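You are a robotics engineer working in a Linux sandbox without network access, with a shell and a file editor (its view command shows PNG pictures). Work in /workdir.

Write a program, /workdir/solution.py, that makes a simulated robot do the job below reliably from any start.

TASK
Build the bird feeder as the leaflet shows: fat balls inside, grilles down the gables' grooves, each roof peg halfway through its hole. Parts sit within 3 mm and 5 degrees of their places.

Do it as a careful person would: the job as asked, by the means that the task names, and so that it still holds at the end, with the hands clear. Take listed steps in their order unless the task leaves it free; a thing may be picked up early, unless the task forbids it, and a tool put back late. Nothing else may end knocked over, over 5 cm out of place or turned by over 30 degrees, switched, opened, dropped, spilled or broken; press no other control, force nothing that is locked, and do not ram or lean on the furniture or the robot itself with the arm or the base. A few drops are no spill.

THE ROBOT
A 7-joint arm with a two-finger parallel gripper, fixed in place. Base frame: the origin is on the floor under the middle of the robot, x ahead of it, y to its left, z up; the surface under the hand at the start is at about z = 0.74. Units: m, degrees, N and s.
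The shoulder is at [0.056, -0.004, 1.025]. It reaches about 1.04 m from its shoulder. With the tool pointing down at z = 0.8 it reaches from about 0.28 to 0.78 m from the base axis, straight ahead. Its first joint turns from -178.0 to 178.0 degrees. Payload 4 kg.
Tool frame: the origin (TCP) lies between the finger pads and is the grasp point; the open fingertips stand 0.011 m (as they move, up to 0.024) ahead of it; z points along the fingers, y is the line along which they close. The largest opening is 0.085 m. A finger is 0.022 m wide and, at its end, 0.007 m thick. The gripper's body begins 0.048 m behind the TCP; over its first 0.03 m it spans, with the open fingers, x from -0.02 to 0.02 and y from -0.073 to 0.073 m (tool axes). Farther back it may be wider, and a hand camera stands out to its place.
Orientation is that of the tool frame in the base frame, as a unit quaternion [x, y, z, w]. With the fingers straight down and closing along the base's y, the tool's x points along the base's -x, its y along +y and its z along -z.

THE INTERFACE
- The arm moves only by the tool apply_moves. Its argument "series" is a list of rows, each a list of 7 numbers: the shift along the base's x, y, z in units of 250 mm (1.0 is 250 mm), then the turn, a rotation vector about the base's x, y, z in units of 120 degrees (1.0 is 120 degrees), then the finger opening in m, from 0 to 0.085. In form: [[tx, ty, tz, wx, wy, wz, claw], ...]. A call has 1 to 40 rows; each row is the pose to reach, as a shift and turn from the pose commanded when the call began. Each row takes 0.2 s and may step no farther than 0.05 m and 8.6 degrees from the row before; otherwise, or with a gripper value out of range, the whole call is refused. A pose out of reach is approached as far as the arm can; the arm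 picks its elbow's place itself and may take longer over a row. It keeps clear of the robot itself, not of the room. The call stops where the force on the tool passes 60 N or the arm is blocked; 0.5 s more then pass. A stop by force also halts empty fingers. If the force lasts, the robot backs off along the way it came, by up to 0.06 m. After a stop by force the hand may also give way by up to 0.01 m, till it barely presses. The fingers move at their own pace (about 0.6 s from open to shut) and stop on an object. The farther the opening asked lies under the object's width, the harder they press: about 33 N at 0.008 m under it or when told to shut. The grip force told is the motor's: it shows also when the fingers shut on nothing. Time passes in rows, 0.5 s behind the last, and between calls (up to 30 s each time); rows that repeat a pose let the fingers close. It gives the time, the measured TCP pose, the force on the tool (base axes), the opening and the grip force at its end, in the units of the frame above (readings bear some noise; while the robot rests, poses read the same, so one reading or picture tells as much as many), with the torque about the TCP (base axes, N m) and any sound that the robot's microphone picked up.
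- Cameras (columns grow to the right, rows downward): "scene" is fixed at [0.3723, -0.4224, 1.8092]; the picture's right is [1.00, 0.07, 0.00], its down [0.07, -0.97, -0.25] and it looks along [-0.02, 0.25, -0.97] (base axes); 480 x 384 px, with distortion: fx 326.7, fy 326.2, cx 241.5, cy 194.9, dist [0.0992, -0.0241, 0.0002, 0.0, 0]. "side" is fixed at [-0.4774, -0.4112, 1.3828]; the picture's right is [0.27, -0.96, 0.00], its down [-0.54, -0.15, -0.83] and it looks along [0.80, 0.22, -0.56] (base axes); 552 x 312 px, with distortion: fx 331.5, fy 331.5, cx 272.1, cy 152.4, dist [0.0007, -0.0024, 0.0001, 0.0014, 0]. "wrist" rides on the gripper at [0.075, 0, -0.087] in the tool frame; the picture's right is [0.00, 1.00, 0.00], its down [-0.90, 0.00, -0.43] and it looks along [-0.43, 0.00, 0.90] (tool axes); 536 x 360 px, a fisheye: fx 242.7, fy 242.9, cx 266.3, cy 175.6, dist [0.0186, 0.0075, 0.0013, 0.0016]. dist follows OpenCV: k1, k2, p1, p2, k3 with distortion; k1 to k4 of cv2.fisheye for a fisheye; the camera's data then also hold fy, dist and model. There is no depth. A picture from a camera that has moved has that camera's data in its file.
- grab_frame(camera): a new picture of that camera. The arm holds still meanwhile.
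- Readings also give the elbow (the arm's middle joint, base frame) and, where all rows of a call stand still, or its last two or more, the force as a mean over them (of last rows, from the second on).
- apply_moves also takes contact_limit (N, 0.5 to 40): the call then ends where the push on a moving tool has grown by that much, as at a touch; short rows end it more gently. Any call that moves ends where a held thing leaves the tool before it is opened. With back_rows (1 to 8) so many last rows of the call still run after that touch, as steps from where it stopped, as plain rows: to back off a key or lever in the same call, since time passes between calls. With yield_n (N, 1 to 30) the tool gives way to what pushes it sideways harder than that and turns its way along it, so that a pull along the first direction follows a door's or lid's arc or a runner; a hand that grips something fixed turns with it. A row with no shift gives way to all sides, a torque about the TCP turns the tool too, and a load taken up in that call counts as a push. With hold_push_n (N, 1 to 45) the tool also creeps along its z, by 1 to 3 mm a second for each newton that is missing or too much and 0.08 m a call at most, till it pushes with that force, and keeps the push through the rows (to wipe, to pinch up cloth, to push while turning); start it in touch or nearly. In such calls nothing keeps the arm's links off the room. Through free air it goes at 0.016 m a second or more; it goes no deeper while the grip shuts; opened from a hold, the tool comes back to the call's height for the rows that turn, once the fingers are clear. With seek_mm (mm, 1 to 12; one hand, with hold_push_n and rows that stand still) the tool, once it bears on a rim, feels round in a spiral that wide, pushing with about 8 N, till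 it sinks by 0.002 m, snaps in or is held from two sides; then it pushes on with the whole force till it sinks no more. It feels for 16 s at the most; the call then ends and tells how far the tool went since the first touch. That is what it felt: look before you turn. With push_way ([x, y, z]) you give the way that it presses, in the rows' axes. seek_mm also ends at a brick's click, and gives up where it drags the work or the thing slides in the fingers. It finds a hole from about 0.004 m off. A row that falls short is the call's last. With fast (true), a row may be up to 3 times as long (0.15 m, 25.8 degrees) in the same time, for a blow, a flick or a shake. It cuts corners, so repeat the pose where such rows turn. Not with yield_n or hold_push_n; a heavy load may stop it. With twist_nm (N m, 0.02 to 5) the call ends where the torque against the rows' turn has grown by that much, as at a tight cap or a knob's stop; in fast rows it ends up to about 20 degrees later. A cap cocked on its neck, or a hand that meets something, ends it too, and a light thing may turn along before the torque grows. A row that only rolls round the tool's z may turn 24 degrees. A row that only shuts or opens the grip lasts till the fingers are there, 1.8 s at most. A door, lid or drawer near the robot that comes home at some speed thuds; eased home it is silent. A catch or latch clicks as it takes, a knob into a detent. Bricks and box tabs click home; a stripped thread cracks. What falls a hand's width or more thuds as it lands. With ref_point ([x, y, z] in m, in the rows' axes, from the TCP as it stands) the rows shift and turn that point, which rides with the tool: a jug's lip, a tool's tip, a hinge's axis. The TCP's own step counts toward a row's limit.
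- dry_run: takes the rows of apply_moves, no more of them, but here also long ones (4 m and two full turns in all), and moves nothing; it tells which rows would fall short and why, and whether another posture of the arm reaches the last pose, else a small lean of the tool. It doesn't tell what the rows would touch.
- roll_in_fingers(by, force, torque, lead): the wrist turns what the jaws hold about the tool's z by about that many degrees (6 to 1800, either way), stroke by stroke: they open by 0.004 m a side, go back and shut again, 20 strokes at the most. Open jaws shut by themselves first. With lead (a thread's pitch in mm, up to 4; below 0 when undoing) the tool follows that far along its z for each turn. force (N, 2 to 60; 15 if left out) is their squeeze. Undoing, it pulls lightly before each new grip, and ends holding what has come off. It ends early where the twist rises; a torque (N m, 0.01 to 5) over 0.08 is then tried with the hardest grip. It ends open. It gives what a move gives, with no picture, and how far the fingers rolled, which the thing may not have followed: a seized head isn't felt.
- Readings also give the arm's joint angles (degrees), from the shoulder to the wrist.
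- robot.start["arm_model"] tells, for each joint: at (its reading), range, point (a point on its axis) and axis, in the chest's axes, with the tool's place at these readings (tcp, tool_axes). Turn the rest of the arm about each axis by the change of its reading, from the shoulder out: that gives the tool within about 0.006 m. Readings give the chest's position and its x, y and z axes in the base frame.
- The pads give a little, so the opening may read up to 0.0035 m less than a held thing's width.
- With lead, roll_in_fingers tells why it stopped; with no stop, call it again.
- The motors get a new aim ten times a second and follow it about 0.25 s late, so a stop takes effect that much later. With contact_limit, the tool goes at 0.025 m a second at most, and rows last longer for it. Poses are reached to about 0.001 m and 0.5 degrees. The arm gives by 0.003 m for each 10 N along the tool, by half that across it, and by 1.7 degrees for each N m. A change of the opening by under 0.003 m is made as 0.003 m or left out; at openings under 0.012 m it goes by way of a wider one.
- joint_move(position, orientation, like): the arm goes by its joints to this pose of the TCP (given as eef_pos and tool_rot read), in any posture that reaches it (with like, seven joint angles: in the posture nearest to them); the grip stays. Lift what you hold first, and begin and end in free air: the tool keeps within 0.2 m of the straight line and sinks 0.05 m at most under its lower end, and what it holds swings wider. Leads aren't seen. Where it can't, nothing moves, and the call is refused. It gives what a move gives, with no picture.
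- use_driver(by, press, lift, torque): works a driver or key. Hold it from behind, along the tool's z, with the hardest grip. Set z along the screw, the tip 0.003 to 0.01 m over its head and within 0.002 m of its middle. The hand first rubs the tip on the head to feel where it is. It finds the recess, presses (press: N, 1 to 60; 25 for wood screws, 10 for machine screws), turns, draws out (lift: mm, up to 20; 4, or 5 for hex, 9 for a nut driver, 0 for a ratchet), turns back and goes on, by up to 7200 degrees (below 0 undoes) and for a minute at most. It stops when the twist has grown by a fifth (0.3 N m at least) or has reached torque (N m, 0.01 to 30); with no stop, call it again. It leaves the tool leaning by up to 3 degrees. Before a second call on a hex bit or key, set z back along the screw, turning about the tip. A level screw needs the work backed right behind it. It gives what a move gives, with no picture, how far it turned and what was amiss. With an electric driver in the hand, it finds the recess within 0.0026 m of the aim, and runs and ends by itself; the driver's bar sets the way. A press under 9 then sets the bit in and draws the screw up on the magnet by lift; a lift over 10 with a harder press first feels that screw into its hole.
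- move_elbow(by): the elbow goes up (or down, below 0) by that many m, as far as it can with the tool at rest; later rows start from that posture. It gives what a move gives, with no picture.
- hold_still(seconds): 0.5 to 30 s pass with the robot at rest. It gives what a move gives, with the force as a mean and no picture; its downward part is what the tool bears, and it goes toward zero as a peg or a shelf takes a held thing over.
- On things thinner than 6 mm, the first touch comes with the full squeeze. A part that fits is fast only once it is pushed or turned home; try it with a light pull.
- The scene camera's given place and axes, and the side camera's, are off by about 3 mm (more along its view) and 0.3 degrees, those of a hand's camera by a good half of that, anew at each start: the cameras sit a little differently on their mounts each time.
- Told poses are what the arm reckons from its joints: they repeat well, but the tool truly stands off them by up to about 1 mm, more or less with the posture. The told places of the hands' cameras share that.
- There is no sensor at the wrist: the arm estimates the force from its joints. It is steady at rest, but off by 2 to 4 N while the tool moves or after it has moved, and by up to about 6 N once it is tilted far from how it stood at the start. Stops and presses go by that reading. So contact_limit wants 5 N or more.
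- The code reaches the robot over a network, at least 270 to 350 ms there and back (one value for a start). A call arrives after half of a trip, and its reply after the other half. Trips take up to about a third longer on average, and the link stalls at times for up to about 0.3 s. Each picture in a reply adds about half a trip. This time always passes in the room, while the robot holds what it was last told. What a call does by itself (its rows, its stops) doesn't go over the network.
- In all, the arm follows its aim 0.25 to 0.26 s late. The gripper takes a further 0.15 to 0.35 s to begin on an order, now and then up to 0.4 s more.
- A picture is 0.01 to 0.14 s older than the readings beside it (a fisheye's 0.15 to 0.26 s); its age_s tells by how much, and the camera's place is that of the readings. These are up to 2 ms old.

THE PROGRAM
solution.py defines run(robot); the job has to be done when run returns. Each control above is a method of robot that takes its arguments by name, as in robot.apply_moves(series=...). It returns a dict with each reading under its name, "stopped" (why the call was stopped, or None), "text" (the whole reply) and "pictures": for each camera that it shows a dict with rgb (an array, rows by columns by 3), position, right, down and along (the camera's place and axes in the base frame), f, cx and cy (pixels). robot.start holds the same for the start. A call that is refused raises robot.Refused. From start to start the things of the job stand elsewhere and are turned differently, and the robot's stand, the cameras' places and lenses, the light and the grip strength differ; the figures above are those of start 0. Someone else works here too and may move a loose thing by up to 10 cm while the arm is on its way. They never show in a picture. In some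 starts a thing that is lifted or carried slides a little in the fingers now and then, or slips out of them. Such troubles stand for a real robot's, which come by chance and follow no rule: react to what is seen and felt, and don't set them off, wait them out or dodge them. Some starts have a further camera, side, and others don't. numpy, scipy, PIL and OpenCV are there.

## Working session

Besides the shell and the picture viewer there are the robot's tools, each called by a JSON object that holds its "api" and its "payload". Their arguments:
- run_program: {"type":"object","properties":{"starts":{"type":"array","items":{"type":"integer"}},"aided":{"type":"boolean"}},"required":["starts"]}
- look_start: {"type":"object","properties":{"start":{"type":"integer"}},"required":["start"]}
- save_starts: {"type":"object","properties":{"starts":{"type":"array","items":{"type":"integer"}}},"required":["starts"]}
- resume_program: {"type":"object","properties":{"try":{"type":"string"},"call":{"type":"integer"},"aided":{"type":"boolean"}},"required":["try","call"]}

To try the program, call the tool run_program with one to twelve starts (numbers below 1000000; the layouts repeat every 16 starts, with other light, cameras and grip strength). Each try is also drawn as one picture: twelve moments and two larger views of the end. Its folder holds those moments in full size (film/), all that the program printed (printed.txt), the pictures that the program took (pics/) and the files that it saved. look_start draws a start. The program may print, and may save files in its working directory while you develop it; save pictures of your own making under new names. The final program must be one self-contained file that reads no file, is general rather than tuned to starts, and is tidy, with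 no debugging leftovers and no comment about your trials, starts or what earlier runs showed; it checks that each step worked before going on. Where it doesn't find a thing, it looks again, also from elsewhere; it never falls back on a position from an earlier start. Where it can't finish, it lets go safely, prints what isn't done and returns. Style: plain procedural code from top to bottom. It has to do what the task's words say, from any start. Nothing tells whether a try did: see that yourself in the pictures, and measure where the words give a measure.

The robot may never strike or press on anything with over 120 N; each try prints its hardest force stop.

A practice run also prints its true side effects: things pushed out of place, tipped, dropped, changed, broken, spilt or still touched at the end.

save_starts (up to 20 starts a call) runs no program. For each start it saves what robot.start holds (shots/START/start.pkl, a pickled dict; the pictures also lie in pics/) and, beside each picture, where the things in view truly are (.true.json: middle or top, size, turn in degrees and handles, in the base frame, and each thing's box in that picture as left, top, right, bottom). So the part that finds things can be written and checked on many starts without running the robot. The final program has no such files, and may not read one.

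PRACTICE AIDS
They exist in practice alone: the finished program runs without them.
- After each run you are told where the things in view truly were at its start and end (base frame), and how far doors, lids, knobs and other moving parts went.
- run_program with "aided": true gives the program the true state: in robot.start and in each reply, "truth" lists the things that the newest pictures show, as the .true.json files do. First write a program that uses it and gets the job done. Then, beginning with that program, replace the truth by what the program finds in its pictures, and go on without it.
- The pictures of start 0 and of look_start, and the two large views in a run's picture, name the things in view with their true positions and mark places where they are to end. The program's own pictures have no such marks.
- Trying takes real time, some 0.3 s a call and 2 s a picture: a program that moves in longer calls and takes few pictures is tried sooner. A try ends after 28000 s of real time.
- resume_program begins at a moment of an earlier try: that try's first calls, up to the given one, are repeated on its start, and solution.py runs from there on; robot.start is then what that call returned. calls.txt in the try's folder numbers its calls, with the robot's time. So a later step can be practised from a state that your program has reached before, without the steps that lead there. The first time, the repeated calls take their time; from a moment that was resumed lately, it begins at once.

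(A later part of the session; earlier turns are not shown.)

```bash
cd /workdir && cat src/a_geometry.py src/b_models.py
```

```text
"""Builds the bird feeder in the leaflet's order, guided by the wrist camera.

Lengths are in mm, angles in degrees, poses are 4 x 4 matrices. Work is done in the bench frame:
its origin is the middle of the feeder floor's top, x runs along the floor and y toward the leaflet.
"""
from itertools import islice, product
from types import SimpleNamespace as Record

import cv2
import numpy as np
from numpy.linalg import inv, norm
from scipy.spatial import ConvexHull
from scipy.spatial.transform import Rotation

X, Y, Z = np.eye(3)
TABLE, BOARD = -36.0, -24.0
S = Record()


# ---------------------------------------------------------------- poses and solids

def shift(x=0.0, y=0.0, z=0.0):
    T = np.eye(4)
    T[:3, 3] = x, y, z
    return T


def turn(x=0.0, y=0.0, z=0.0):
    T = np.eye(4)
    T[:3, :3] = cv2.Rodrigues(np.radians([x, y, z]))[0]
    return T


def apply(T, points):
    return np.asarray(points, float) @ T[:3, :3].T + T[:3, 3]


def turn_between(A, B):
    return Rotation.from_matrix(B[:3, :3] @ A[:3, :3].T).as_rotvec(degrees=True)


def nudge(T, step):
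    """T shifted by step[:3] and turned about its own origin by the rotation vector step[3:]."""
    moved = turn(*step[3:]) @ T
    moved[:3, 3] = T[:3, 3] + step[:3]
    return moved


def difference(A, B):
    return np.r_[B[:3, 3] - A[:3, 3], turn_between(A, B)]


def bearing(vector):
    return np.degrees(np.arctan2(vector[1], vector[0]))


def wrap(angle):
    return (angle + 180) % 360 - 180


def box(x0, x1, y0, y1, z0, z1):
    return np.array(list(product((x0, x1), (y0, y1), (z0, z1))), float)


def ring(centre, radius, u=X, v=Y, count=24):
    a = np.arange(count)[:, None] * 2 * np.pi / count
    return np.array(centre, float) + radius * (np.cos(a) * u + np.sin(a) * v)


def sphere(radius, count):
    k = np.arange(count) + 0.5
    z, a = 1 - 2 * k / count, 2.39996 * k
    return radius * np.c_[np.sqrt(1 - z * z) * np.cos(a), np.sqrt(1 - z * z) * np.sin(a), z]


def planes_of(points):
    return np.unique(ConvexHull(points).equations.round(5), axis=0)


def depth_in(planes, points):
    return -(points @ planes[:, :3].T + planes[:, 3]).max(axis=1)


def line(a, b, side, other):
    """Samples along an edge: place, direction and the normals of the two faces that meet there."""
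    a, b = np.array(a, float), np.array(b, float)
    length = norm(b - a)
    count = int(max(1, round(0.8 * length ** 0.7)))
    share = (np.arange(count)[:, None] + 1) / (count + 1)
    return np.c_[a + share * (b - a), np.tile(np.r_[(b - a) / length, side, other], (count, 1))]


def mark(corners, normal):
    """The rim of a hole or pocket in a flat face."""
    return np.vstack([line(a, b, normal, normal) for a, b in zip(corners, np.roll(corners, 1, axis=0))])


def rectangle(x0, x1, y0, y1, z):
    return np.array([(x0, y0, z), (x1, y0, z), (x1, y1, z), (x0, y1, z)], float)


def shape(solids, marks=()):
    """A rigid thing made of convex solids, with the edges by which a camera sees it."""
    planes = [planes_of(points) for points in solids]
    edges = list(marks)
    for k, points in enumerate(solids):
        hull = ConvexHull(points)
        normals = hull.equations[:, :3]
        for face, corner in product(range(len(normals)), range(3)):
            other = hull.neighbors[face, corner]
            if other > face and normals[face] @ normals[other] < 0.9999:
                samples = line(*points[np.delete(hull.simplices[face], corner)], normals[face], normals[other])
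                for inside in planes[:k] + planes[k + 1:]:
                    samples = samples[depth_in(inside, samples[:, :3]) < -0.2]
                edges.append(samples)
    points = np.vstack(solids)
    return Record(solids=solids, planes=planes, edges=np.vstack(edges), points=points)


def placed(T, solids):
    return [apply(T, points) for points in solids]


DIRECTIONS = np.vstack([sphere(1, 120), np.eye(3), -np.eye(3)])


def obstacle_set(solids):
    ways = np.vstack([DIRECTIONS] + [planes_of(points)[:, :3] for points in solids if len(points) < 20])
    ways = -np.unique(ways.round(3), axis=0)
    points, starts = np.vstack(solids), np.cumsum([0] + [len(points) for points in solids[:-1]])
    return Record(points=points, starts=starts, ways=ways, near=np.minimum.reduceat(points @ ways.T, starts))


def clearance(T, solids, obstacles):
    """A lower bound of the distance between solids carried at T and a set of obstacles."""
    points, starts = apply(T, np.vstack(solids)), np.cumsum([0] + [len(points) for points in solids[:-1]])
    axes = T[:3, :3].T
    own = np.vstack([axes, np.cross(axes[:, None], np.eye(3)).reshape(9, 3)])
    own = own[norm(own, axis=1) > 0.05]
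    own = np.vstack([own, -own]) / np.tile(norm(own, axis=1), 2)[:, None]
    near = np.hstack([obstacles.near, np.minimum.reduceat(obstacles.points @ own.T, obstacles.starts)])
    far = np.maximum.reduceat(points @ np.vstack([obstacles.ways, own]).T, starts)
    return (near[:, None] - far).max(axis=2).min()


# ---------------------------------------------------------------- the kit and the gripper

def floor_shape():
    solids, marks = [box(-160, 160, -80, 80, -24, 0)], []
    for sx, sy in product((-1, 1), (-1, 1)):
        solids.append(box(86 * sx, 106.6 * sx, 55 * sy, 77 * sy, 0, 24))
    for x in (-88, 88):
        marks.append(mark(rectangle(x - 8.5, x + 8.5, -20.5, 20.5, 0), Z))
    for x, radius in ((-132, 21), (-52, 13), (0, 13), (52, 13), (132, 21)):
        marks.append(mark(ring((x, 0, 0), radius, count=16), Z))
    return shape(solids, marks)


def gable_shape():
    """Origin between the shoulders, grooves toward +x."""
    body = np.vstack([box(-7.9, 7.9, -44.7, 44.7, 0, 91.9), rectangle(-7.9, 7.9, -12, 12, 109.4)])
    crown = np.vstack([box(-7.9, 7.9, -11.7, 11.7, 109.4, 140), rectangle(-7.9, 7.9, -9.7, 9.7, 142)])
    marks = [mark(ring((8 * s, 0, 125), 5.4, Y, Z, 12), s * X) for s in (-1, 1)]
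    marks += [line((8, y, 0), (8, y, 96), X, X) for y in (-34, -28, 28, 34)]
    return shape([body, crown, box(-7.9, 7.9, -19.8, 19.8, -17, 0)], marks)


def grille_shape():
    frame = np.array([(-76, 2, -32), (76, 2, -32), (76, 2, 32), (-76, 2, 32)], float)
    marks = [mark(frame, Y), mark(frame * (1, -1, 1), -Y)]
    for x, side, face in product(np.arange(-4.5, 5) * 13.82, (-1.2, 1.2), (-Y, Y)):
        marks.append(line((x + side, 0, -32), (x + side, 0, 32), face, face)[1::3])
    return shape([box(-84, 84, -2, 2, -40, 40)], marks)


def rod_shape(length):
    rims = product((-1, 1), ((length / 2, 4), (length / 2 - 1, 5)))
    return shape([np.vstack([ring((side * x, 0, 0), radius, Y, Z) for side, (x, radius) in rims])])


def cup_shape():
    body = np.vstack([ring((0, 0, z), radius) for z, radius in ((-15, 18.6), (-13.6, 20), (15, 20))])
    return shape([body], [mark(ring((0, 0, 15), 17, count=16), Z)])


def roof_shape():
    """Origin in the middle of the ridge's top."""
    shell = np.vstack([rectangle(-112, 112, -21.4, 21.4, 0), box(-112, 112, -72, 72, -38, -30.3)])
    windows = [mark(rectangle(x - 9, x + 9, -13, 13, 0), Z) for x in (-88, 88)]
    return shape([shell, box(-34.5, 34.5, -8.5, 8.5, 0, 17.7)], windows)


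def fingertip(opening):
    """How far the fingertips stand ahead of the TCP."""
    return np.sqrt(57.15 ** 2 - (opening / 2 - 5.2) ** 2) - 32.7


def finger_solids(opening):
    half, tip = opening / 2, fingertip(opening)
    knuckle = 63 + 10 * opening / 85
    links = np.vstack([box(-18, 18, half + 3, half + 20, tip - 50, tip - 40),
                       box(-18, 18, 22, knuckle, -97, -55 + opening / 4)])
    finger = [box(-11, 11, half, half + 7, tip - 38, tip), box(-11, 11, half, half + 13.5, tip - 45, tip - 7), links]
    return finger + [points * (1, -1, 1) for points in finger]


PALM = [box(-19, 19, -42, 42, -107, -50), box(-52, -30, -17, 17, -126, -87),
        np.vstack([ring((0, 0, z), 39, count=12) for z in (-107, -240)]),
        np.vstack([ring((0, 0, z), r, count=12) for z, r in ((-240, 50), (-280, 64), (-340, 64), (-375, 35))])]
CAMERA = [np.array([(x, y, z) for x, z in ((77, -115), (99, -105), (88, -82), (64, -93)) for y in (-14, 14)], float),
          np.array([(x, y, z) for x, z in ((30, -115), (30, -131), (77, -115), (70, -100)) for y in (-14, 14)], float),
          box(35, 80, -46, 46, -174, -144)]


def hand_solids(opening):
    return finger_solids(opening) + PALM + CAMERA


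def facing(heading, lean=0.0, roll=0.0):
    """Fingers down, the camera looking toward heading; lean swings the fingers that way, roll to the side."""
    return turn(z=heading) @ turn(x=roll, y=-lean) @ turn(y=180)


def grasp(point, width, depth, lean, cost=0.0, heading=180, side=np.eye(4)):
    """A tool pose in a part's frame, with the fingertips so deep beyond a point."""
    tool = shift(*point) @ side @ facing(heading, lean) @ shift(z=depth - fingertip(width))
    return Record(tool=tool, width=width, cost=cost)


def pinches(form, width, side, points, depths, cost=10):
    """Holds from all round that close on some points, along the y axis of side, and keep the hand off the part."""
    own, hand = obstacle_set(form.solids), hand_solids(width + 6)
    holds = [grasp(point, width, depth, lean, cost + 3 * (depths[0] - depth), heading, side)
             for point, depth, lean, heading in product(points, depths, range(0, 360, 15), (0, 180))]
    return [hold for hold in holds if clearance(hold.tool, hand, own) > 1]


def corner_depth(depth, lean):
    """How deep the fingertips may go at a lean so that their lower corners go no deeper than a depth."""
    return (depth - 11 * abs(np.sin(np.radians(lean)))) / np.cos(np.radians(lean))


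def tipped(tilts, sides=(0,), yaws=(0,)):
    return [turn(z=yaw) @ turn(y=tilt) @ turn(z=side) for yaw, tilt, side in product(yaws, tilts, sides)]


def kind_of(name, form, colour, **more):
    """What is known of a kind of part.

    Finding: rests, period and levels are how it may lie; slack is how far a first guess may be off; twins are poses
    that look nearly the same.
    Handling: spins are turns that leave it the same; entry is how far before its seat it first meets its neighbours;
    rack is what holds it on the board. To be taken anew it is moved by one of its grasps or regrasps, and set down
    in_rack or on a free spot in one of its stands."""
    kind = Record(name=name, shape=form, colour=colour, hulls=form.solids, rests=[np.eye(4)], period=180,
                  levels=(TABLE, BOARD, 0), twins=[], filling=None, round_about="", spins=[np.eye(4), turn(z=180)],
                  reach=420, rack=[], squeeze=9, gape=16, tip=np.zeros(3), lead_in=None, short=0,
                  regrasps=[], in_rack=[np.eye(4)], stands=[np.eye(4)],
                  sides=((180, 15), (300, 5)), play=(1, 0.7, 1, 0.25, 1.2, 0.3), sliding=(4, 0.5, 4, 0.4, 6, 0.4))
    vars(kind).update(more)
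    kind.hull_planes = [planes_of(points) for points in kind.hulls]
    return kind


def rod_kind(name, length, rail, depths, **more):
    hull = np.vstack([ring((x, 0, 0), 5.2, Y, Z, 8) for x in (-length / 2, length / 2)])
    rolls = product((0, 180), (0, -4, 4, -8, 8, -12, 12, -17, 17, -24, 24, -34, 34))
    return kind_of(name, rod_shape(length), "pale", hulls=[hull], round_about="x", levels=(TABLE, BOARD, -14, 0),
                   slack=(4, 2, 2, 0, 1, 3), spins=[turn(x=x) @ turn(z=z) for z, x in rolls],
                   rack=[box(x - 3, x + 3, -15, 15, -15, -2) for x in (-rail, rail)],
                   grasps=[grasp((0, 0, 0), 10, depth, lean, 8 * k) for k, depth in enumerate(depths)
                           for lean in (0, -12, 12, -22, 22)],
                   regrasps=[grasp((x * length, 0, 0), 10, corner_depth(3.2, lean), lean, 60 * abs(x) + abs(lean))
                             for x in (-0.4, -0.2, 0, 0.2, 0.4) for lean in (0, -15, 15)]
                   + [grasp((0, y, 0), length, 3.2, 0, 30, side=turn(z=90)) for y in (0, -8, 8) if length < 80],
                   **more)


def cup_kind(name, colour, filling):
    hull = np.vstack([ring((0, 0, z), 20.4, count=12) for z in (-15, 15)])
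    return kind_of(name, cup_shape(), colour, hulls=[hull], filling=filling, round_about="z", period=1,
                   rests=tipped((0, 35, 90)), slack=(4, 4, 3, 15, 15, 0),
                   twins=[turn(x=180)] + [turn(*a * way) for a in (45, 95) for way in ring((0, 0, 0), 1, count=6)],
                   spins=[turn(z=z) for z in range(0, 360, 12)], entry=5, short=5, play=(0.1, 0.3, 0.1, 0.1, 0.1, 0.1),
                   grasps=[grasp((0, 0, z), 40, 10, lean, z) for z in (5, 9)
                           for lean in (0, -25, -38, -52, -60, 25, 40, 56)],
                   regrasps=pinches(cup_shape(), 40, np.eye(4), [(0, 0, 0)], (9, 4))[::2]
                   + [grasp((0, 0, 0), 30, 8, 0, 30, side=turn(x=90))],
                   stands=tipped((0, 180)) + tipped((90,), yaws=(180, 270, 0, 90)))


FLOOR = kind_of("floor", floor_shape(), "orange", levels=(BOARD,), slack=(6, 6, 1, 0.1, 0.1, 2))
GABLE = kind_of("gable", gable_shape(), "green", levels=(BOARD,), slack=(6, 8, 2, 1, 1, 6), spins=[np.eye(4)],
                stands=tipped((0,), yaws=(0, 90)) + tipped((90,), (0, 90, 180, 270), (0, 180, 270)),
                regrasps=pinches(gable_shape(), 24, np.eye(4), [(0, 0, 124)], (6, 3))
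                + pinches(gable_shape(), 40, np.eye(4), [(0, 0, -13)], (6, 3), 25)
                + pinches(gable_shape(), 16, turn(z=90), [(0, 0, 128), *product([0], (-32, 32), (30, 60, 85))],
                          (12,), 20),
                rack=[box(-30, 30, -36, 36, -18, 0)], entry=17, tip=-17 * Z, sides=((180, 15), (360, 0)),
                grasps=[grasp((0, 0, 128), 24, 13, lean, 0, heading) for heading in (0, 180)
                        for lean in (0, -15, 15, 24, 32, 40)]
                + [grasp((0, 0, 121), 24, corner_depth(6.5, 90 - abs(lean)), lean, 20, heading) for heading in (0, 180)
                   for lean in (-90, -75, -58, -46, -34, 34, 46, 58, 75, 90)]
                + [grasp((0, 28 * side, 82), 16, 12, -side * way * lean, 25, 90 * way)
                   for side, way, lean in product((-1, 1), (-1, 1), (20, 34, 46, 58))])
BALL = kind_of("fat ball", shape([sphere(24.4, 150)]), "pale", hulls=[sphere(25.6, 40)], round_about="xyz",
               period=1, levels=(TABLE, BOARD, -19, 0), slack=(3, 3, 3, 0, 0, 0), reach=560, squeeze=5, entry=38,
               play=(0.2, 0.5, 0.2, 0, 0, 0), sliding=(4, 0.5, 4, 0, 0, 0),
               spins=[turn(z=z) @ turn(x=x, y=y)
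                      for z, x, y in product(range(0, 360, 15), (0, -12, 12, -24, 24), (0, -12, 12, -24, 24, -36, 36))],
               grasps=[grasp((0, 0, 0), 49, 10, 0)])
PERCH = rod_kind("perch", 200, 70, (7, 3.5), entry=12,
                 lead_in=Record(corner=(100, 0, -5), tilt=3, margin=2.0, push=0.9, depth=7, wiggle=0))
PEG = rod_kind("roof peg", 56, 18, (4.5, 3.2), entry=15, short=21, tip=28 * X, sides=((200, 15), (290, 5)),
               play=(0.7, 0.5, 0.15, 0.1, 0.2, 0.3), sliding=(3, 0.5, 0.15, 0.1, 0.2, 0.3))
SEED_CUP = cup_kind("sunflower seed cup", "red", "dark")
NUT_CUP = cup_kind("peanut cup", "yellow", "nutty")
GRILLE = kind_of("grille", grille_shape(), "grey", levels=(BOARD,), slack=(14, 4, 1, 1, 1, 2), entry=110, tip=-40 * Z,
                 twins=[shift(13.82 * k) for k in (-4, -3, -2, -1, 1, 2, 3, 4)]
                 + [shift(z=13) @ turn(y=y) for y in (-10, 10)],
                 spins=[np.eye(4), turn(x=180), turn(y=180), turn(z=180)],
                 rack=[box(x - 13, x + 13, -11, 11, -40, -14) for x in (-80, 80)],
                 in_rack=[np.eye(4)] + [shift(80) @ turn(z=yaw) @ shift(x, 19.5, -13.7) @ turn(x=64)
                                        for yaw in (0, 90, 180, 270) for x in (-30, 30)], stands=[],
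                 sides=((180, 15), (270, 25)), play=(0, 0.7, 0, 0.25, 0, 0.3), sliding=None,
                 lead_in=Record(corner=(-84, 0, -40), tilt=8, margin=7.5, push=1.5, depth=20, wiggle=1.6),
                 grasps=[grasp((28, 0, 36), 4, 22, lean) for lean in (0, 10)],
                 regrasps=[grasp((x, 0, 36), 4, 10, lean, 10 + abs(x) / 2) for x in range(-50, 51, 25)
                           for lean in (0, -22, 22, -45, 45)]
                 + [grasp((x, 0, 0), 80, corner_depth(2.5, lean), lean, 20 + abs(x) + abs(lean), side=turn(x=90))
                    for x in (-20, 0, 20) for lean in (0, -18, 18, -32, 32)])
ROOF = kind_of("roof", roof_shape(), "red", levels=(BOARD,), slack=(8, 8, 2, 2, 2, 5), entry=33,
               grasps=[grasp((0, 0, 9), 17, 7 - abs(lean) / 5, lean) for lean in (0, -12, 12)], stands=[],
               regrasps=[grasp((0, 0, 9), 17, corner_depth(7, lean), lean, 20) for lean in (-40, -25, 25, 40)])

LEAFLET = [(GABLE, shift(-88)), (GABLE, shift(88) @ turn(z=180)),
           (BALL, shift(0, 0, 21)), (BALL, shift(-52, 0, 21)), (BALL, shift(52, 0, 21)),
           (PERCH, shift(0, 66, 17)), (PERCH, shift(0, -66, 17)),
           (SEED_CUP, shift(-132, 0, 5)), (NUT_CUP, shift(132, 0, 5)),
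           (GRILLE, shift(0, 31, 40)), (GRILLE, shift(0, -31, 40)),
           (ROOF, shift(0, 0, 118)), (PEG, shift(-88, 0, 125)), (PEG, shift(88, 0, 125) @ turn(z=180))]
```

```bash
cd /workdir && cat src/c_sight.py
```

```text
# ---------------------------------------------------------------- pictures

MOUNT = shift(75, 0, -87.35) @ turn(y=-25.5) @ turn(z=90)


def make_view(picture, opening):
    base = shift(*1000 * np.array(picture["position"]))
    base[:3, :3] = Rotation.from_matrix(np.c_[picture["right"], picture["down"], picture["along"]]).as_matrix()
    rgb = cv2.GaussianBlur(picture["rgb"].astype(np.float32), (0, 0), 0.7)
    return Record(base=base, lens=picture, rgb=rgb, opening=opening, on_wrist=picture["model"] == "fisheye", maps={})


def camera_of(view):
    return inv(S.bench) @ view.base @ (S.mount_error if view.on_wrist else np.eye(4))


def tool_of(view):
    return inv(S.bench) @ view.base @ inv(MOUNT)


def project(view, points):
    """Pixels of points, and which of them lie in the picture."""
    x, y, z = np.moveaxis(apply(inv(camera_of(view)), points), -1, 0)
    lens, k = view.lens, view.lens["dist"]
    radius = np.hypot(x, y) + 1e-9
    angle = np.minimum(np.arctan2(radius, z), 1.4)
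    if view.on_wrist:
        scale = angle * np.polyval([k[3], k[2], k[1], k[0], 1], angle ** 2) / radius
    else:
        scale = np.tan(angle) * np.polyval([k[4], k[1], k[0], 1], np.tan(angle) ** 2) / radius
    pixels = np.stack([lens["f"] * x * scale + lens["cx"], lens["fy"] * y * scale + lens["cy"]], axis=-1)
    height, width = view.rgb.shape[:2]
    inside = ((pixels > 3) & (pixels < (width - 4, height - 4))).all(axis=-1)
    return pixels, inside & (angle < (1.03 if view.on_wrist else 0.8))


def sample(image, pixels):
    pixels = pixels.astype(np.float32)
    return cv2.remap(image, pixels[..., 0], pixels[..., 1], cv2.INTER_LINEAR)


def moved_planes(T, planes):
    return [p @ inv(T) for p in planes]


def hand_planes(view):
    if not view.on_wrist:
        return []
    if "hand" not in view.maps:
        view.maps["hand"] = [planes_of(points) for points in finger_solids(view.opening) + PALM[:1]]
    return moved_planes(tool_of(view), view.maps["hand"])


def hidden(points, eye, blockers, grow):
    """Which points a convex blocker, grown by so many mm, hides from the eye."""
    if not blockers or not len(points):
        return np.zeros(len(points), bool)
    planes, starts = np.vstack(blockers), np.cumsum([0] + [len(p) for p in blockers[:-1]])
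    rate = (points - eye) @ planes[:, :3].T + 1e-9
    crossing = (grow - planes[:, :3] @ eye - planes[:, 3]) / rate
    enter = np.maximum.reduceat(np.where(rate < 0, crossing, 0), starts, axis=1)
    leave = np.minimum.reduceat(np.where(rate > 0, crossing, 1), starts, axis=1)
    return (np.maximum(enter, 0) < np.minimum(leave, 1)).any(axis=1)


def ramp(value, low, high):
    return np.clip((value - low) / (high - low), 0, 1)


def colour_map(view, colour):
    """How well each pixel fits a colour, from 0 to 1, with the board's grey as white."""
    if colour not in view.maps:
        red, green, blue = np.log(cv2.GaussianBlur(view.rgb, (0, 0), 0.6) / S.white + 0.03).transpose(2, 0, 1)
        warm, sallow = red - green, 2 * green - red - blue
        view.maps[colour] = {
            "green": lambda: ramp(warm - 0.1 * ramp(green, -1.0, -1.6), -0.08, -0.22),
            "red": lambda: ramp(sallow, -0.25, -0.55),
            "yellow": lambda: ramp(sallow, 0.22, 0.55) * ramp(warm, -0.08, 0.0),
            "nutty": lambda: ramp(warm, 0.25, 0.38) * ramp(abs(sallow), 0.4, 0.22),
            "dark": lambda: ramp(green, -0.5, -0.9) * ramp(abs(sallow), 0.6, 0.35),
            "orange": lambda: ramp(warm, 0.2, 0.32) * ramp(abs(sallow), 0.35, 0.22),
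            "pale": lambda: (ramp(sallow, 0.03, 0.09) * ramp(sallow, 0.45, 0.3) * ramp(warm, 0.02, 0.08)
                             * ramp(warm, 0.38, 0.28) * ramp(green, -1.6, -1.1)),
            "grey": lambda: ramp(np.hypot(warm, green - blue), 0.35, 0.15),
            "mesh": lambda: cv2.GaussianBlur(ramp(abs(green - cv2.GaussianBlur(green, (0, 0), 2.5)), 0.01, 0.06)
                                             * cv2.erode(colour_map(view, "grey"), np.ones((5, 5))), (0, 0), 1.5),
        }[colour]().astype(np.float32)
    return view.maps[colour]


def visible_edges(kind, T, view, others):
    """Edge samples that a view shows of a part at T, in the part's frame, and which are on its outline."""
    eye = camera_of(view)[:3, 3]
    own_eye, edges = apply(inv(T), eye), kind.shape.edges
    sight = (own_eye - edges[:, :3]) / norm(own_eye - edges[:, :3], axis=1)[:, None]
    one, two = (sight * edges[:, 6:9]).sum(axis=1), (sight * edges[:, 9:12]).sum(axis=1)
    bend = (edges[:, 6:9] * edges[:, 9:12]).sum(axis=1)
    outline = one * two < 0
    crease = (np.minimum(one, two) > 0.08) & ((bend < 0.87) | (bend > 0.99999))
    keep = (outline | crease) & (abs((sight * edges[:, 3:6]).sum(axis=1)) < 0.995)
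    edges, outline = edges[keep], outline[keep]
    points = apply(T, edges[:, :3])
    keep = project(view, points)[1] & ~hidden(edges[:, :3], own_eye, kind.shape.planes, -0.3)
    keep &= ~hidden(points, eye, hand_planes(view), 0.8) & ~hidden(points, eye, others, -0.5)
    return edges[keep], outline[keep]


def match_edges(kind, T, view, edges, outline, width):
    """For each sample: its place, its pixels per mm across the edge, the offset seen and the trust in it."""
    points, R = apply(T, edges[:, :3]), T[:3, :3]
    pixels = project(view, points)[0]
    slopes = np.stack([project(view, points + 0.1 * axis)[0] - pixels for axis in np.eye(3)], axis=2) / 0.1
    along = np.einsum("nij,nj->ni", slopes, edges[:, 3:6] @ R.T)
    along /= norm(along, axis=1)[:, None] + 1e-9
    across = np.c_[along[:, 1], -along[:, 0]]
    gain = np.einsum("nij,ni->nj", slopes, across)
    outward = np.where((gain * ((edges[:, 6:9] + edges[:, 9:12]) @ R.T)).sum(axis=1) < 0, -1, 1)[:, None]
    across, gain = across * outward, gain * outward
    steps = np.arange(-2 * width - 3, 2 * width + 3.1, 0.5)
    strip = pixels[:, None] + steps[None, :, None] * across[:, None]
    profile = sum(sample(view.rgb, strip + k * along[:, None]) for k in (-1.5, 0, 1.5)) / 3
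    tint = sample(colour_map(view, kind.colour), strip)
    deeper = sample(colour_map(view, kind.colour), strip[:, :-8] - 2 * across[:, None])
    contrast = norm(profile[:, 2:] - profile[:, :-2], axis=2)[:, 2:-2] / S.white.mean()
    before, here, after = contrast[:, :-2], contrast[:, 1:-1], contrast[:, 2:]
    peak = (here > before) & (here >= after)
    offset = steps[4:-4] + peak * 0.25 * (before - after) / np.minimum(before - 2 * here + after, -1e-9)
    inner, outer = np.maximum(tint[:, :-8], deeper), tint[:, 8:]
    fitting = np.where(outline[:, None] & (kind.colour != "grey"), inner * (1 - 0.6 * outer), np.maximum(inner, outer))
    trust = peak * here ** 2 / (here ** 2 + 0.04 ** 2) * (0.1 + 0.9 * fitting) * np.exp(-(offset / width) ** 2 / 4)
    best = (trust * np.sqrt(here) * np.exp(-(offset / width) ** 2 / 4)).argmax(axis=1)
    index = np.arange(len(best))
    return points, gain, offset[index, best], trust[index, best]


def fit(kind, T, views, spread, frame=None, others=(), widths=(5, 3.5, 2.5, 1.7, 1.2, 0.9, 0.9)):
    """Moves a part's pose until its edges lie on those in the views.

    spread is how far it may be off along and about the axes of frame. Gives the pose and the share of edges seen."""
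    frame = shift(*T[:3, 3]) if frame is None else frame
    total, support, shown = np.zeros(6), 0.0, []
    for step, width in enumerate(widths):
        if step % 3 == 0:
            shown = [(view, *visible_edges(kind, T, view, list(others))) for view in views]
        matches = [match_edges(kind, T, *entry, width) for entry in shown if len(entry[1])]
        if sum(len(m[0]) for m in matches) < 6:
            return T, 0.0
        points, gain, offset, trust = (np.concatenate(column) for column in zip(*matches))
        gain = gain @ frame[:3, :3]
        rows = np.c_[gain, np.radians(np.cross(apply(inv(frame), points), gain))]
        weight = trust * min(1.0, 100 / len(trust)) / max(1.0, width / 2) ** 2
        stiffness = 1 / np.square(spread)
        change = np.linalg.solve((rows.T * weight) @ rows + np.diag(stiffness),
                                 (rows.T * weight) @ offset - stiffness * total)
        total += change
        T = frame @ shift(*change[:3]) @ turn(*change[3:]) @ inv(frame) @ T
        support = trust.sum() / (len(trust) + 5)
    return T, support


def calibrate(kind, T, views):
    """Fits the floor's pose and the wrist camera's true seat together; each view may be a little off by itself."""
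    total, stiffness = np.zeros(12), 1 / np.square([9, 9, 9, 0.1, 0.1, 3, 1.5, 1.5, 2, 0.2, 0.2, 0.2])
    scatter = np.diag(1 / np.square([0.3, 0.3, 0.3, 0.06, 0.06, 0.06]))
    for width in (4, 3, 2, 1.5, 1, 1, 0.8, 0.8):
        normal, pull = np.diag(stiffness), -stiffness * total
        for view in views:
            edges, outline = visible_edges(kind, T, view, [])
            if len(edges) < 30:
                continue
            points, gain, offset, trust = match_edges(kind, T, view, edges, outline, width)
            camera = camera_of(view)
            turned = gain @ camera[:3, :3]
            rows = np.c_[gain, np.radians(np.cross(points - T[:3, 3], gain)),
                         -turned, -np.radians(np.cross(apply(inv(camera), points), turned))]
            square, side = (rows.T * trust) @ rows, (rows.T * trust) @ offset
            slack = square[:, 6:] @ inv(square[6:, 6:] + scatter)
            normal, pull = normal + square - slack @ square[6:], pull + side - slack @ side[6:]
        change = np.linalg.solve(normal, pull)
        total += change
        T = nudge(T, change[:6])
        S.mount_error = S.mount_error @ shift(*change[6:9]) @ turn(*change[9:])
    return T


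def without(view, image, solids):
    """A copy of an image with the solids' pixels set to 0."""
    image = image.copy()
    for points in solids:
        pixels, inside = project(view, (points[:, None] + points[::1 + len(points) // 16]).reshape(-1, 3) / 2)
        if inside.any():
            cv2.fillConvexPoly(image, cv2.convexHull(pixels.round().astype(np.int32)), 0)
    return image


def clear_of_hand(view):
    """1 where a picture shows the room, 0 where it shows the gripper."""
    if "clear" not in view.maps:
        hand = placed(tool_of(view), finger_solids(view.opening) + PALM[:1]) if view.on_wrist else []
        view.maps["clear"] = without(view, np.ones(view.rgb.shape[:2], np.float32), hand)
    return view.maps["clear"]


def from_above(views, images, xs, ys, z):
    """The mean of the views' images over a level grid, and how many views see each cell."""
    gx, gy = np.meshgrid(xs, ys)
    total, count = 0.0, 0.0
    for view, image in zip(views, images):
        pixels, inside = project(view, np.dstack([gx, gy, np.full(gx.shape, z)]))
        weight = inside * sample(clear_of_hand(view), pixels)
        total, count = total + weight * sample(image, pixels), count + weight
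    return (total / (count + 1e-6)).astype(np.float32), count


def floor_guesses(views):
    """Likely poses of the wooden floor on its grey board, seen in the base frame, the best first."""
    xs, ys = np.arange(-300, 1100, 5.0), np.arange(-900, 900, 5.0)
    u, v = np.meshgrid(np.arange(-300, 301, 5), np.arange(-300, 301, 5))
    tones = [np.log((view.rgb[..., 1] + 8) / (view.rgb[..., 2] + 8)) for view in views]
    tone, count = from_above(views, [np.clip(t - np.median(t), -0.4, 0.4) for t in tones], xs, ys, -8)
    guesses = []
    for yaw in range(0, 180, 3):
        x, y = apply(turn(z=-yaw), np.c_[u.ravel(), v.ravel(), np.zeros(u.size)]).T[:2].reshape(2, *u.shape)
        wood = (abs(x) < 156) & (abs(y) < 76)
        rim = (abs(x) < 200) & (abs(y) < 120) & ((abs(x) > 168) | (abs(y) > 88))
        score = cv2.filter2D(tone, -1, (wood / wood.sum() - rim / rim.sum()).astype(np.float32)) * (count > 0.5)
        row, column = np.unravel_index(score.argmax(), score.shape)
        away = bearing((xs[column], ys[row])) - 90
        guesses.append((score.max(), shift(xs[column], ys[row]) @ turn(z=away + wrap(2 * (yaw - away)) / 2)))
    return [T for _, T in sorted(guesses, key=lambda guess: -guess[0])]


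def board_white(view, floor):
    """The board's colour, read along the floor's near side."""
    points = [(x, y, BOARD) for x in range(-190, 150, 6) for y in range(-125, -94, 6)]
    pixels, inside = project(view, apply(floor, points))
    inside &= sample(clear_of_hand(view), pixels[None])[0] > 0.5
    return np.median(sample(view.rgb, pixels[None])[0][inside], axis=0) if inside.sum() > 40 else None


def probes(kind, R):
    """Points just inside and just beside the outline that a part turned by R shows from above, with their weights."""
    corners = apply(R, kind.shape.points)
    low, high = corners.min(axis=0), corners.max(axis=0)
    points = np.random.default_rng(0).uniform(low - (12, 12, 0), high + (12, 12, 0), (30000, 3))
    depth = np.max([depth_in(planes, points) for planes in moved_planes(R, kind.shape.planes)], axis=0)
    outline = ConvexHull(corners[:, :2]).equations
    beyond = (points[:, :2] @ outline[:, :2].T + outline[:, 2]).max(axis=1)
    inside = points[(depth > 1) & (beyond > -12)][:60]
    waist = low[2] + min(0.5 * (high[2] - low[2]), 70)
    beside = points[(beyond > 4) & (depth > -12) & (points[:, 2] > waist - 20)][:60]
    weights = np.r_[np.full(len(inside), 1 / len(inside)), np.full(len(beside), -0.8 / len(beside))]
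    return np.vstack([inside, beside]), weights


def likely_places(kind, views, known, fallen):
    """Resting poses at which the views show the part's colour inside it and not around it, the best first."""
    cell, pad = 4, 44
    xs, ys = np.arange(-440.0, kind.reach, cell), np.arange(-290.0, 270 if fallen else 150, cell)
    levels = sorted({TABLE, BOARD, 0, *kind.levels}) if fallen else kind.levels
    colour = "mesh" if kind.colour == "grey" else kind.colour
    images = [without(view, colour_map(view, colour), known) for view in views]
    layers, poses = {}, []
    best, choice = np.zeros((len(ys), len(xs)), np.float32), np.zeros((len(ys), len(xs)), int)
    for rest in kind.rests:
        points, weights = probes(kind, rest)
        lowest, reach = apply(rest, kind.shape.points)[:, 2].min(), norm(points[:, :2], axis=1).max()
        period, finest = (kind.period, 3) if rest[2, 2] == 1 else (360, 6)
        for yaw, level in product(np.arange(0, period, max(finest, 360 / reach)), levels):
            poses.append(shift(z=level - lowest) @ turn(z=yaw) @ rest)
            score = np.zeros_like(best)
            cells = np.round(apply(poses[-1] @ inv(rest), points) / cell).astype(int)
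            for (i, j, k), weight in zip(cells, weights.astype(np.float32)):
                if k not in layers:
                    mean, count = from_above(views, images, xs, ys, k * cell)
                    layers[k] = np.pad(mean * count / (count + 0.5), pad + 2)
                score += weight * layers[k][pad + 2 + j:, pad + 2 + i:][:len(ys), :len(xs)]
            score[np.outer(abs(ys) < 80, abs(xs) < 160) & (level < 0)] = 0
            choice[score > best] = len(poses) - 1
            best = np.maximum(best, score)
    places = []
    while len(places) < 7 and best.max() > 0.08:
        row, column = np.unravel_index(best.argmax(), best.shape)
        places.append((best.max(), shift(xs[column], ys[row]) @ poses[choice[row, column]]))
        cv2.circle(best, (int(column), int(row)), 6, 0, -1)
    return places


GRILLE_LINES = np.array([(x, 0, z, *Z) for x in np.arange(-4.5, 5) * 13.82 for z in (-18, 0, 18)]
                        + [(x, 0, z, *Z * np.sign(84 - abs(x))) for x in (-96, -80, 80, 96) for z in (-27, -9, 9, 27)]
                        + [(x, 0, z, *X * 1.5) for x in np.linspace(-72, 72, 8) for z in (-36, 36)])


def skin_of(kind, count=120):
    """Points spread evenly over a part's surface, each with its normal."""
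    hulls = [ConvexHull(points) for points in kind.shape.solids]
    corners = np.vstack([hull.points[hull.simplices] for hull in hulls])
    normals = np.vstack([hull.equations[:, :3] for hull in hulls])
    areas = norm(np.cross(corners[:, 1] - corners[:, 0], corners[:, 2] - corners[:, 0]), axis=1).cumsum()
    faces = np.searchsorted(areas, (np.arange(count) + 0.5) / count * areas[-1])
    points = np.einsum("nk,nki->ni", np.random.default_rng(0).dirichlet((1, 1, 1), count), corners[faces])
    outside = np.max([depth_in(planes, points + normals[faces]) for planes in kind.shape.planes], axis=0) < 0
    return np.c_[points, normals[faces]][outside]


def line_field(view):
    """For each pixel, how the lines near it run, as a vector at twice their angle."""
    tone = cv2.GaussianBlur(np.log(view.rgb + 12), (0, 0), 0.5)
    gx, gy = cv2.Sobel(tone, -1, 1, 0) / 8, cv2.Sobel(tone, -1, 0, 1) / 8
    field = np.dstack([(gy * gy - gx * gx).sum(axis=2), -2 * (gx * gy).sum(axis=2)])
    return cv2.GaussianBlur(field / ((gx * gx + gy * gy).sum(axis=2)[..., None] + 0.05 ** 2), (0, 0), 3.5)


def agreement(kind, skin, poses, views, images):
    """For many poses at once: how well a part's outline covers its colour, or a grille's bars lie along lines."""
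    R, total = poses[:, :3, :3].transpose(0, 2, 1), 0.0
    points, ways = skin[:, :3] @ R + poses[:, None, :3, 3], skin[:, 3:] @ R
    for view, image in zip(views, images):
        sight, (pixels, inside) = camera_of(view)[:3, 3] - points, project(view, points)
        distance, seen = norm(sight, axis=2), sample(image, pixels)
        if kind is GRILLE:
            u, v = np.moveaxis(project(view, points + ways)[0] - pixels, 2, 0)
            seen = (seen[..., 0] * (u * u - v * v) + seen[..., 1] * 2 * u * v) / (u * u + v * v + 1e-9)
            weight = ramp(abs((sight * R[:, None, 1]).sum(axis=2)) / distance, 0, 0.5) * skin[:, 3:].sum(axis=1)
        else:
            weight = np.maximum(0, (sight * ways).sum(axis=2)) / distance * (300 / np.maximum(distance, 230)) ** 2
        total = total + (weight * inside * seen).mean(axis=1)
    return total / len(views)


def fallen_places(kind, views, known, near):
    """Poses in any attitude round a place that agree with the views, the best first: the fittest of many are bred."""
    random, count = np.random.default_rng(S.searches), 30000
    skin = GRILLE_LINES if kind is GRILLE else skin_of(kind)
    corners = kind.shape.points[::1 + len(kind.shape.points) // 30]
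    images = [line_field(view) if kind is GRILLE else colour_map(view, kind.colour) - 0.4 for view in views]
    images = [(without(view, image, known).T * clear_of_hand(view).T).T.copy() for view, image in zip(views, images)]
    turns = (Rotation.from_rotvec(np.outer(random.uniform(0, 2 * np.pi, count), Z))
             * Rotation.create_group("O")[random.integers(24, size=count)]
             * Rotation.from_rotvec(random.normal(size=(count, 3)) * random.uniform(0, 0.5, (count, 1))))
    feet = np.c_[near[:2] + 65 * random.normal(size=(count, 2)), random.uniform(-30, 5, count)]
    for step in np.geomspace(1, 0.09, 17):
        poses = np.tile(np.eye(4), (len(feet), 1, 1))
        poses[:, :3, :3] = turns.as_matrix()
        poses[:, :3, 3] = feet - poses[:, :3, :3] @ corners.mean(axis=0) * (1, 1, 0)
        poses[:, 2, 3] = feet[:, 2].clip(TABLE, 60) - (corners @ poses[:, 2, :3].T).min(axis=0)
        scores = agreement(kind, skin, poses, views, images)
        best = np.arange(0, len(scores), 16) + scores.reshape(-1, 16).argmax(axis=1)
        best = np.argsort(-scores)[:200] if step == 1 else best
        parents = np.repeat(best, 16)
        changes = step * random.normal(size=(len(parents), 6)) * (random.uniform(size=(len(parents), 6)) < 0.6)
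        changes[::16] = 0
        turns, feet = turns[parents] * Rotation.from_rotvec(0.35 * changes[:, 3:]), feet[parents] + 16 * changes[:, :3]
    places = []
    for k in best[np.argsort(-scores[best])]:
        points = apply(poses[k], corners)
        gaps = [norm(points[:, None] - apply(T, corners), axis=2).min(axis=1).max() for _, T in places]
        if scores[k] > 0 and min(gaps, default=np.inf) > 20:
            places.append((scores[k], poses[k]))
    return places[:7]


def clutter(views, points):
    """How far all views show outlines at some points, from 0 to 1: a sign that an unknown thing stands there."""
    seen = []
    for view in views:
        if "busy" not in view.maps:
            tone = cv2.GaussianBlur(np.log(view.rgb + 10), (0, 0), 1.0)
            slope = norm(np.dstack([cv2.Sobel(tone, -1, 1, 0), cv2.Sobel(tone, -1, 0, 1)]), axis=2) / 8
            view.maps["busy"] = cv2.GaussianBlur(cv2.dilate(ramp(slope, 0.06, 0.16), np.ones((9, 9))), (0, 0), 4)
        seen.append(sample(view.maps["busy"], project(view, points)[0][None])[0])
    return np.min(seen, axis=0).mean()


def cup_agreement(kind, T, views, others):
    """How well the views show a cup's colour on its wall and bottom, and its seeds in its mouth."""
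    disc = np.vstack([ring((0, 0, 0), r, count=r) for r in (5, 11)])
    wall = np.vstack([ring((0, 0, z), 20, count=14) for z in (-9, 0, 9)])
    points = apply(T, np.vstack([disc + 12 * Z, disc - 15 * Z, wall]))
    normals = np.vstack([0 * disc + Z, 0 * disc - Z, wall * (0.05, 0.05, 0)]) @ T[:3, :3].T
    mouth, total, weight = np.arange(len(points)) < len(disc), 0.0, 0.1
    for view in views:
        eye, (pixels, inside) = camera_of(view)[:3, 3], project(view, points)
        square = ramp(((eye - points) * normals).sum(axis=1) / norm(eye - points, axis=1), 0.25, 1)
        square *= inside & ~hidden(points, eye, hand_planes(view) + list(others), 0)
        seen = [sample(colour_map(view, colour), pixels[None])[0] for colour in (kind.filling, kind.colour)]
        total, weight = total + square @ np.where(mouth, *seen), weight + square.sum()
    return total / weight


def rail_agreement(T, views, others):
    """How clearly the views show a grille's top rail to end just at its ends: its bars look like its end posts."""
    xs, scores = np.arange(-86, 87, 2), []
    for view in views:
        eye = camera_of(view)[:3, 3]
        side = apply(inv(T), eye)[1] / norm(eye - T[:3, 3])
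        points = apply(T, xs[:, None] * X + ((0, 2 * np.sign(side), 36) if abs(side) > 0.25 else (0, 0, 40)))
        pixels, shown = project(view, points)
        shown &= ~hidden(points, eye, hand_planes(view) + list(others), 0)
        colours = np.log(sample(view.rgb, pixels[None])[0] + 10)
        jump = norm(colours[2:] - colours[:-2], axis=1) * shown[2:] * shown[:-2]
        jump = jump / (jump + 0.1)
        scores.append(jump[0] + jump[-1] - jump[2:9].max() - jump[-9:-2].max())
    return ramp(np.mean(scores), -1, 0.4)


def grooves_forward(T, views, others):
    """A gable's pose, turned so that +x is the face on which the views show grooves."""
    evidence = 0.0
    for (sign, pose), view in product(((1, T), (-1, T @ turn(z=180))), views):
        edges, outline = visible_edges(GABLE, pose, view, others)
        sight = (inv(pose) @ camera_of(view))[:3, 3] - edges[:, :3]
        grooves = (edges[:, 6] + edges[:, 9] > 1.99) & (edges[:, 2] < 100) & (sight[:, 0] > 0.28 * norm(sight, axis=1))
        if grooves.any():
            evidence += sign * (match_edges(GABLE, pose, view, edges[grooves], outline[grooves], 1.2)[3] - 0.38).sum()
    note('grooves', np.round(evidence, 2))
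    return T if evidence > -2 else T @ turn(z=180)


def best_fit(kind, T, views, others, slack, frame=None, tries=8, twins=()):
    """The best of many fits begun around T. slack is how far it may be off, in the axes of frame or its own."""
    random, best = np.random.default_rng(1), (T, -1.0)
    for round_ in range(2):
        centre = best[0]
        own = centre if frame is None else frame
        steps = [np.zeros(6)] + list(random.normal(size=(tries - 1, 6)) * slack / (1 + round_))
        starts = [own @ shift(*step[:3]) @ turn(*step[3:]) @ inv(own) @ centre for step in steps]
        for start in starts + [centre @ twin for twin in twins]:
            pose, support = fit(kind, start, views, np.add(slack, 0.02), start if frame is None else frame, others)
            support *= cup_agreement(kind, pose, views, others) if kind.filling else 1
            support *= rail_agreement(pose, views, others) if kind is GRILLE else 1
            if support > best[1]:
                best = pose, support
    return best
```

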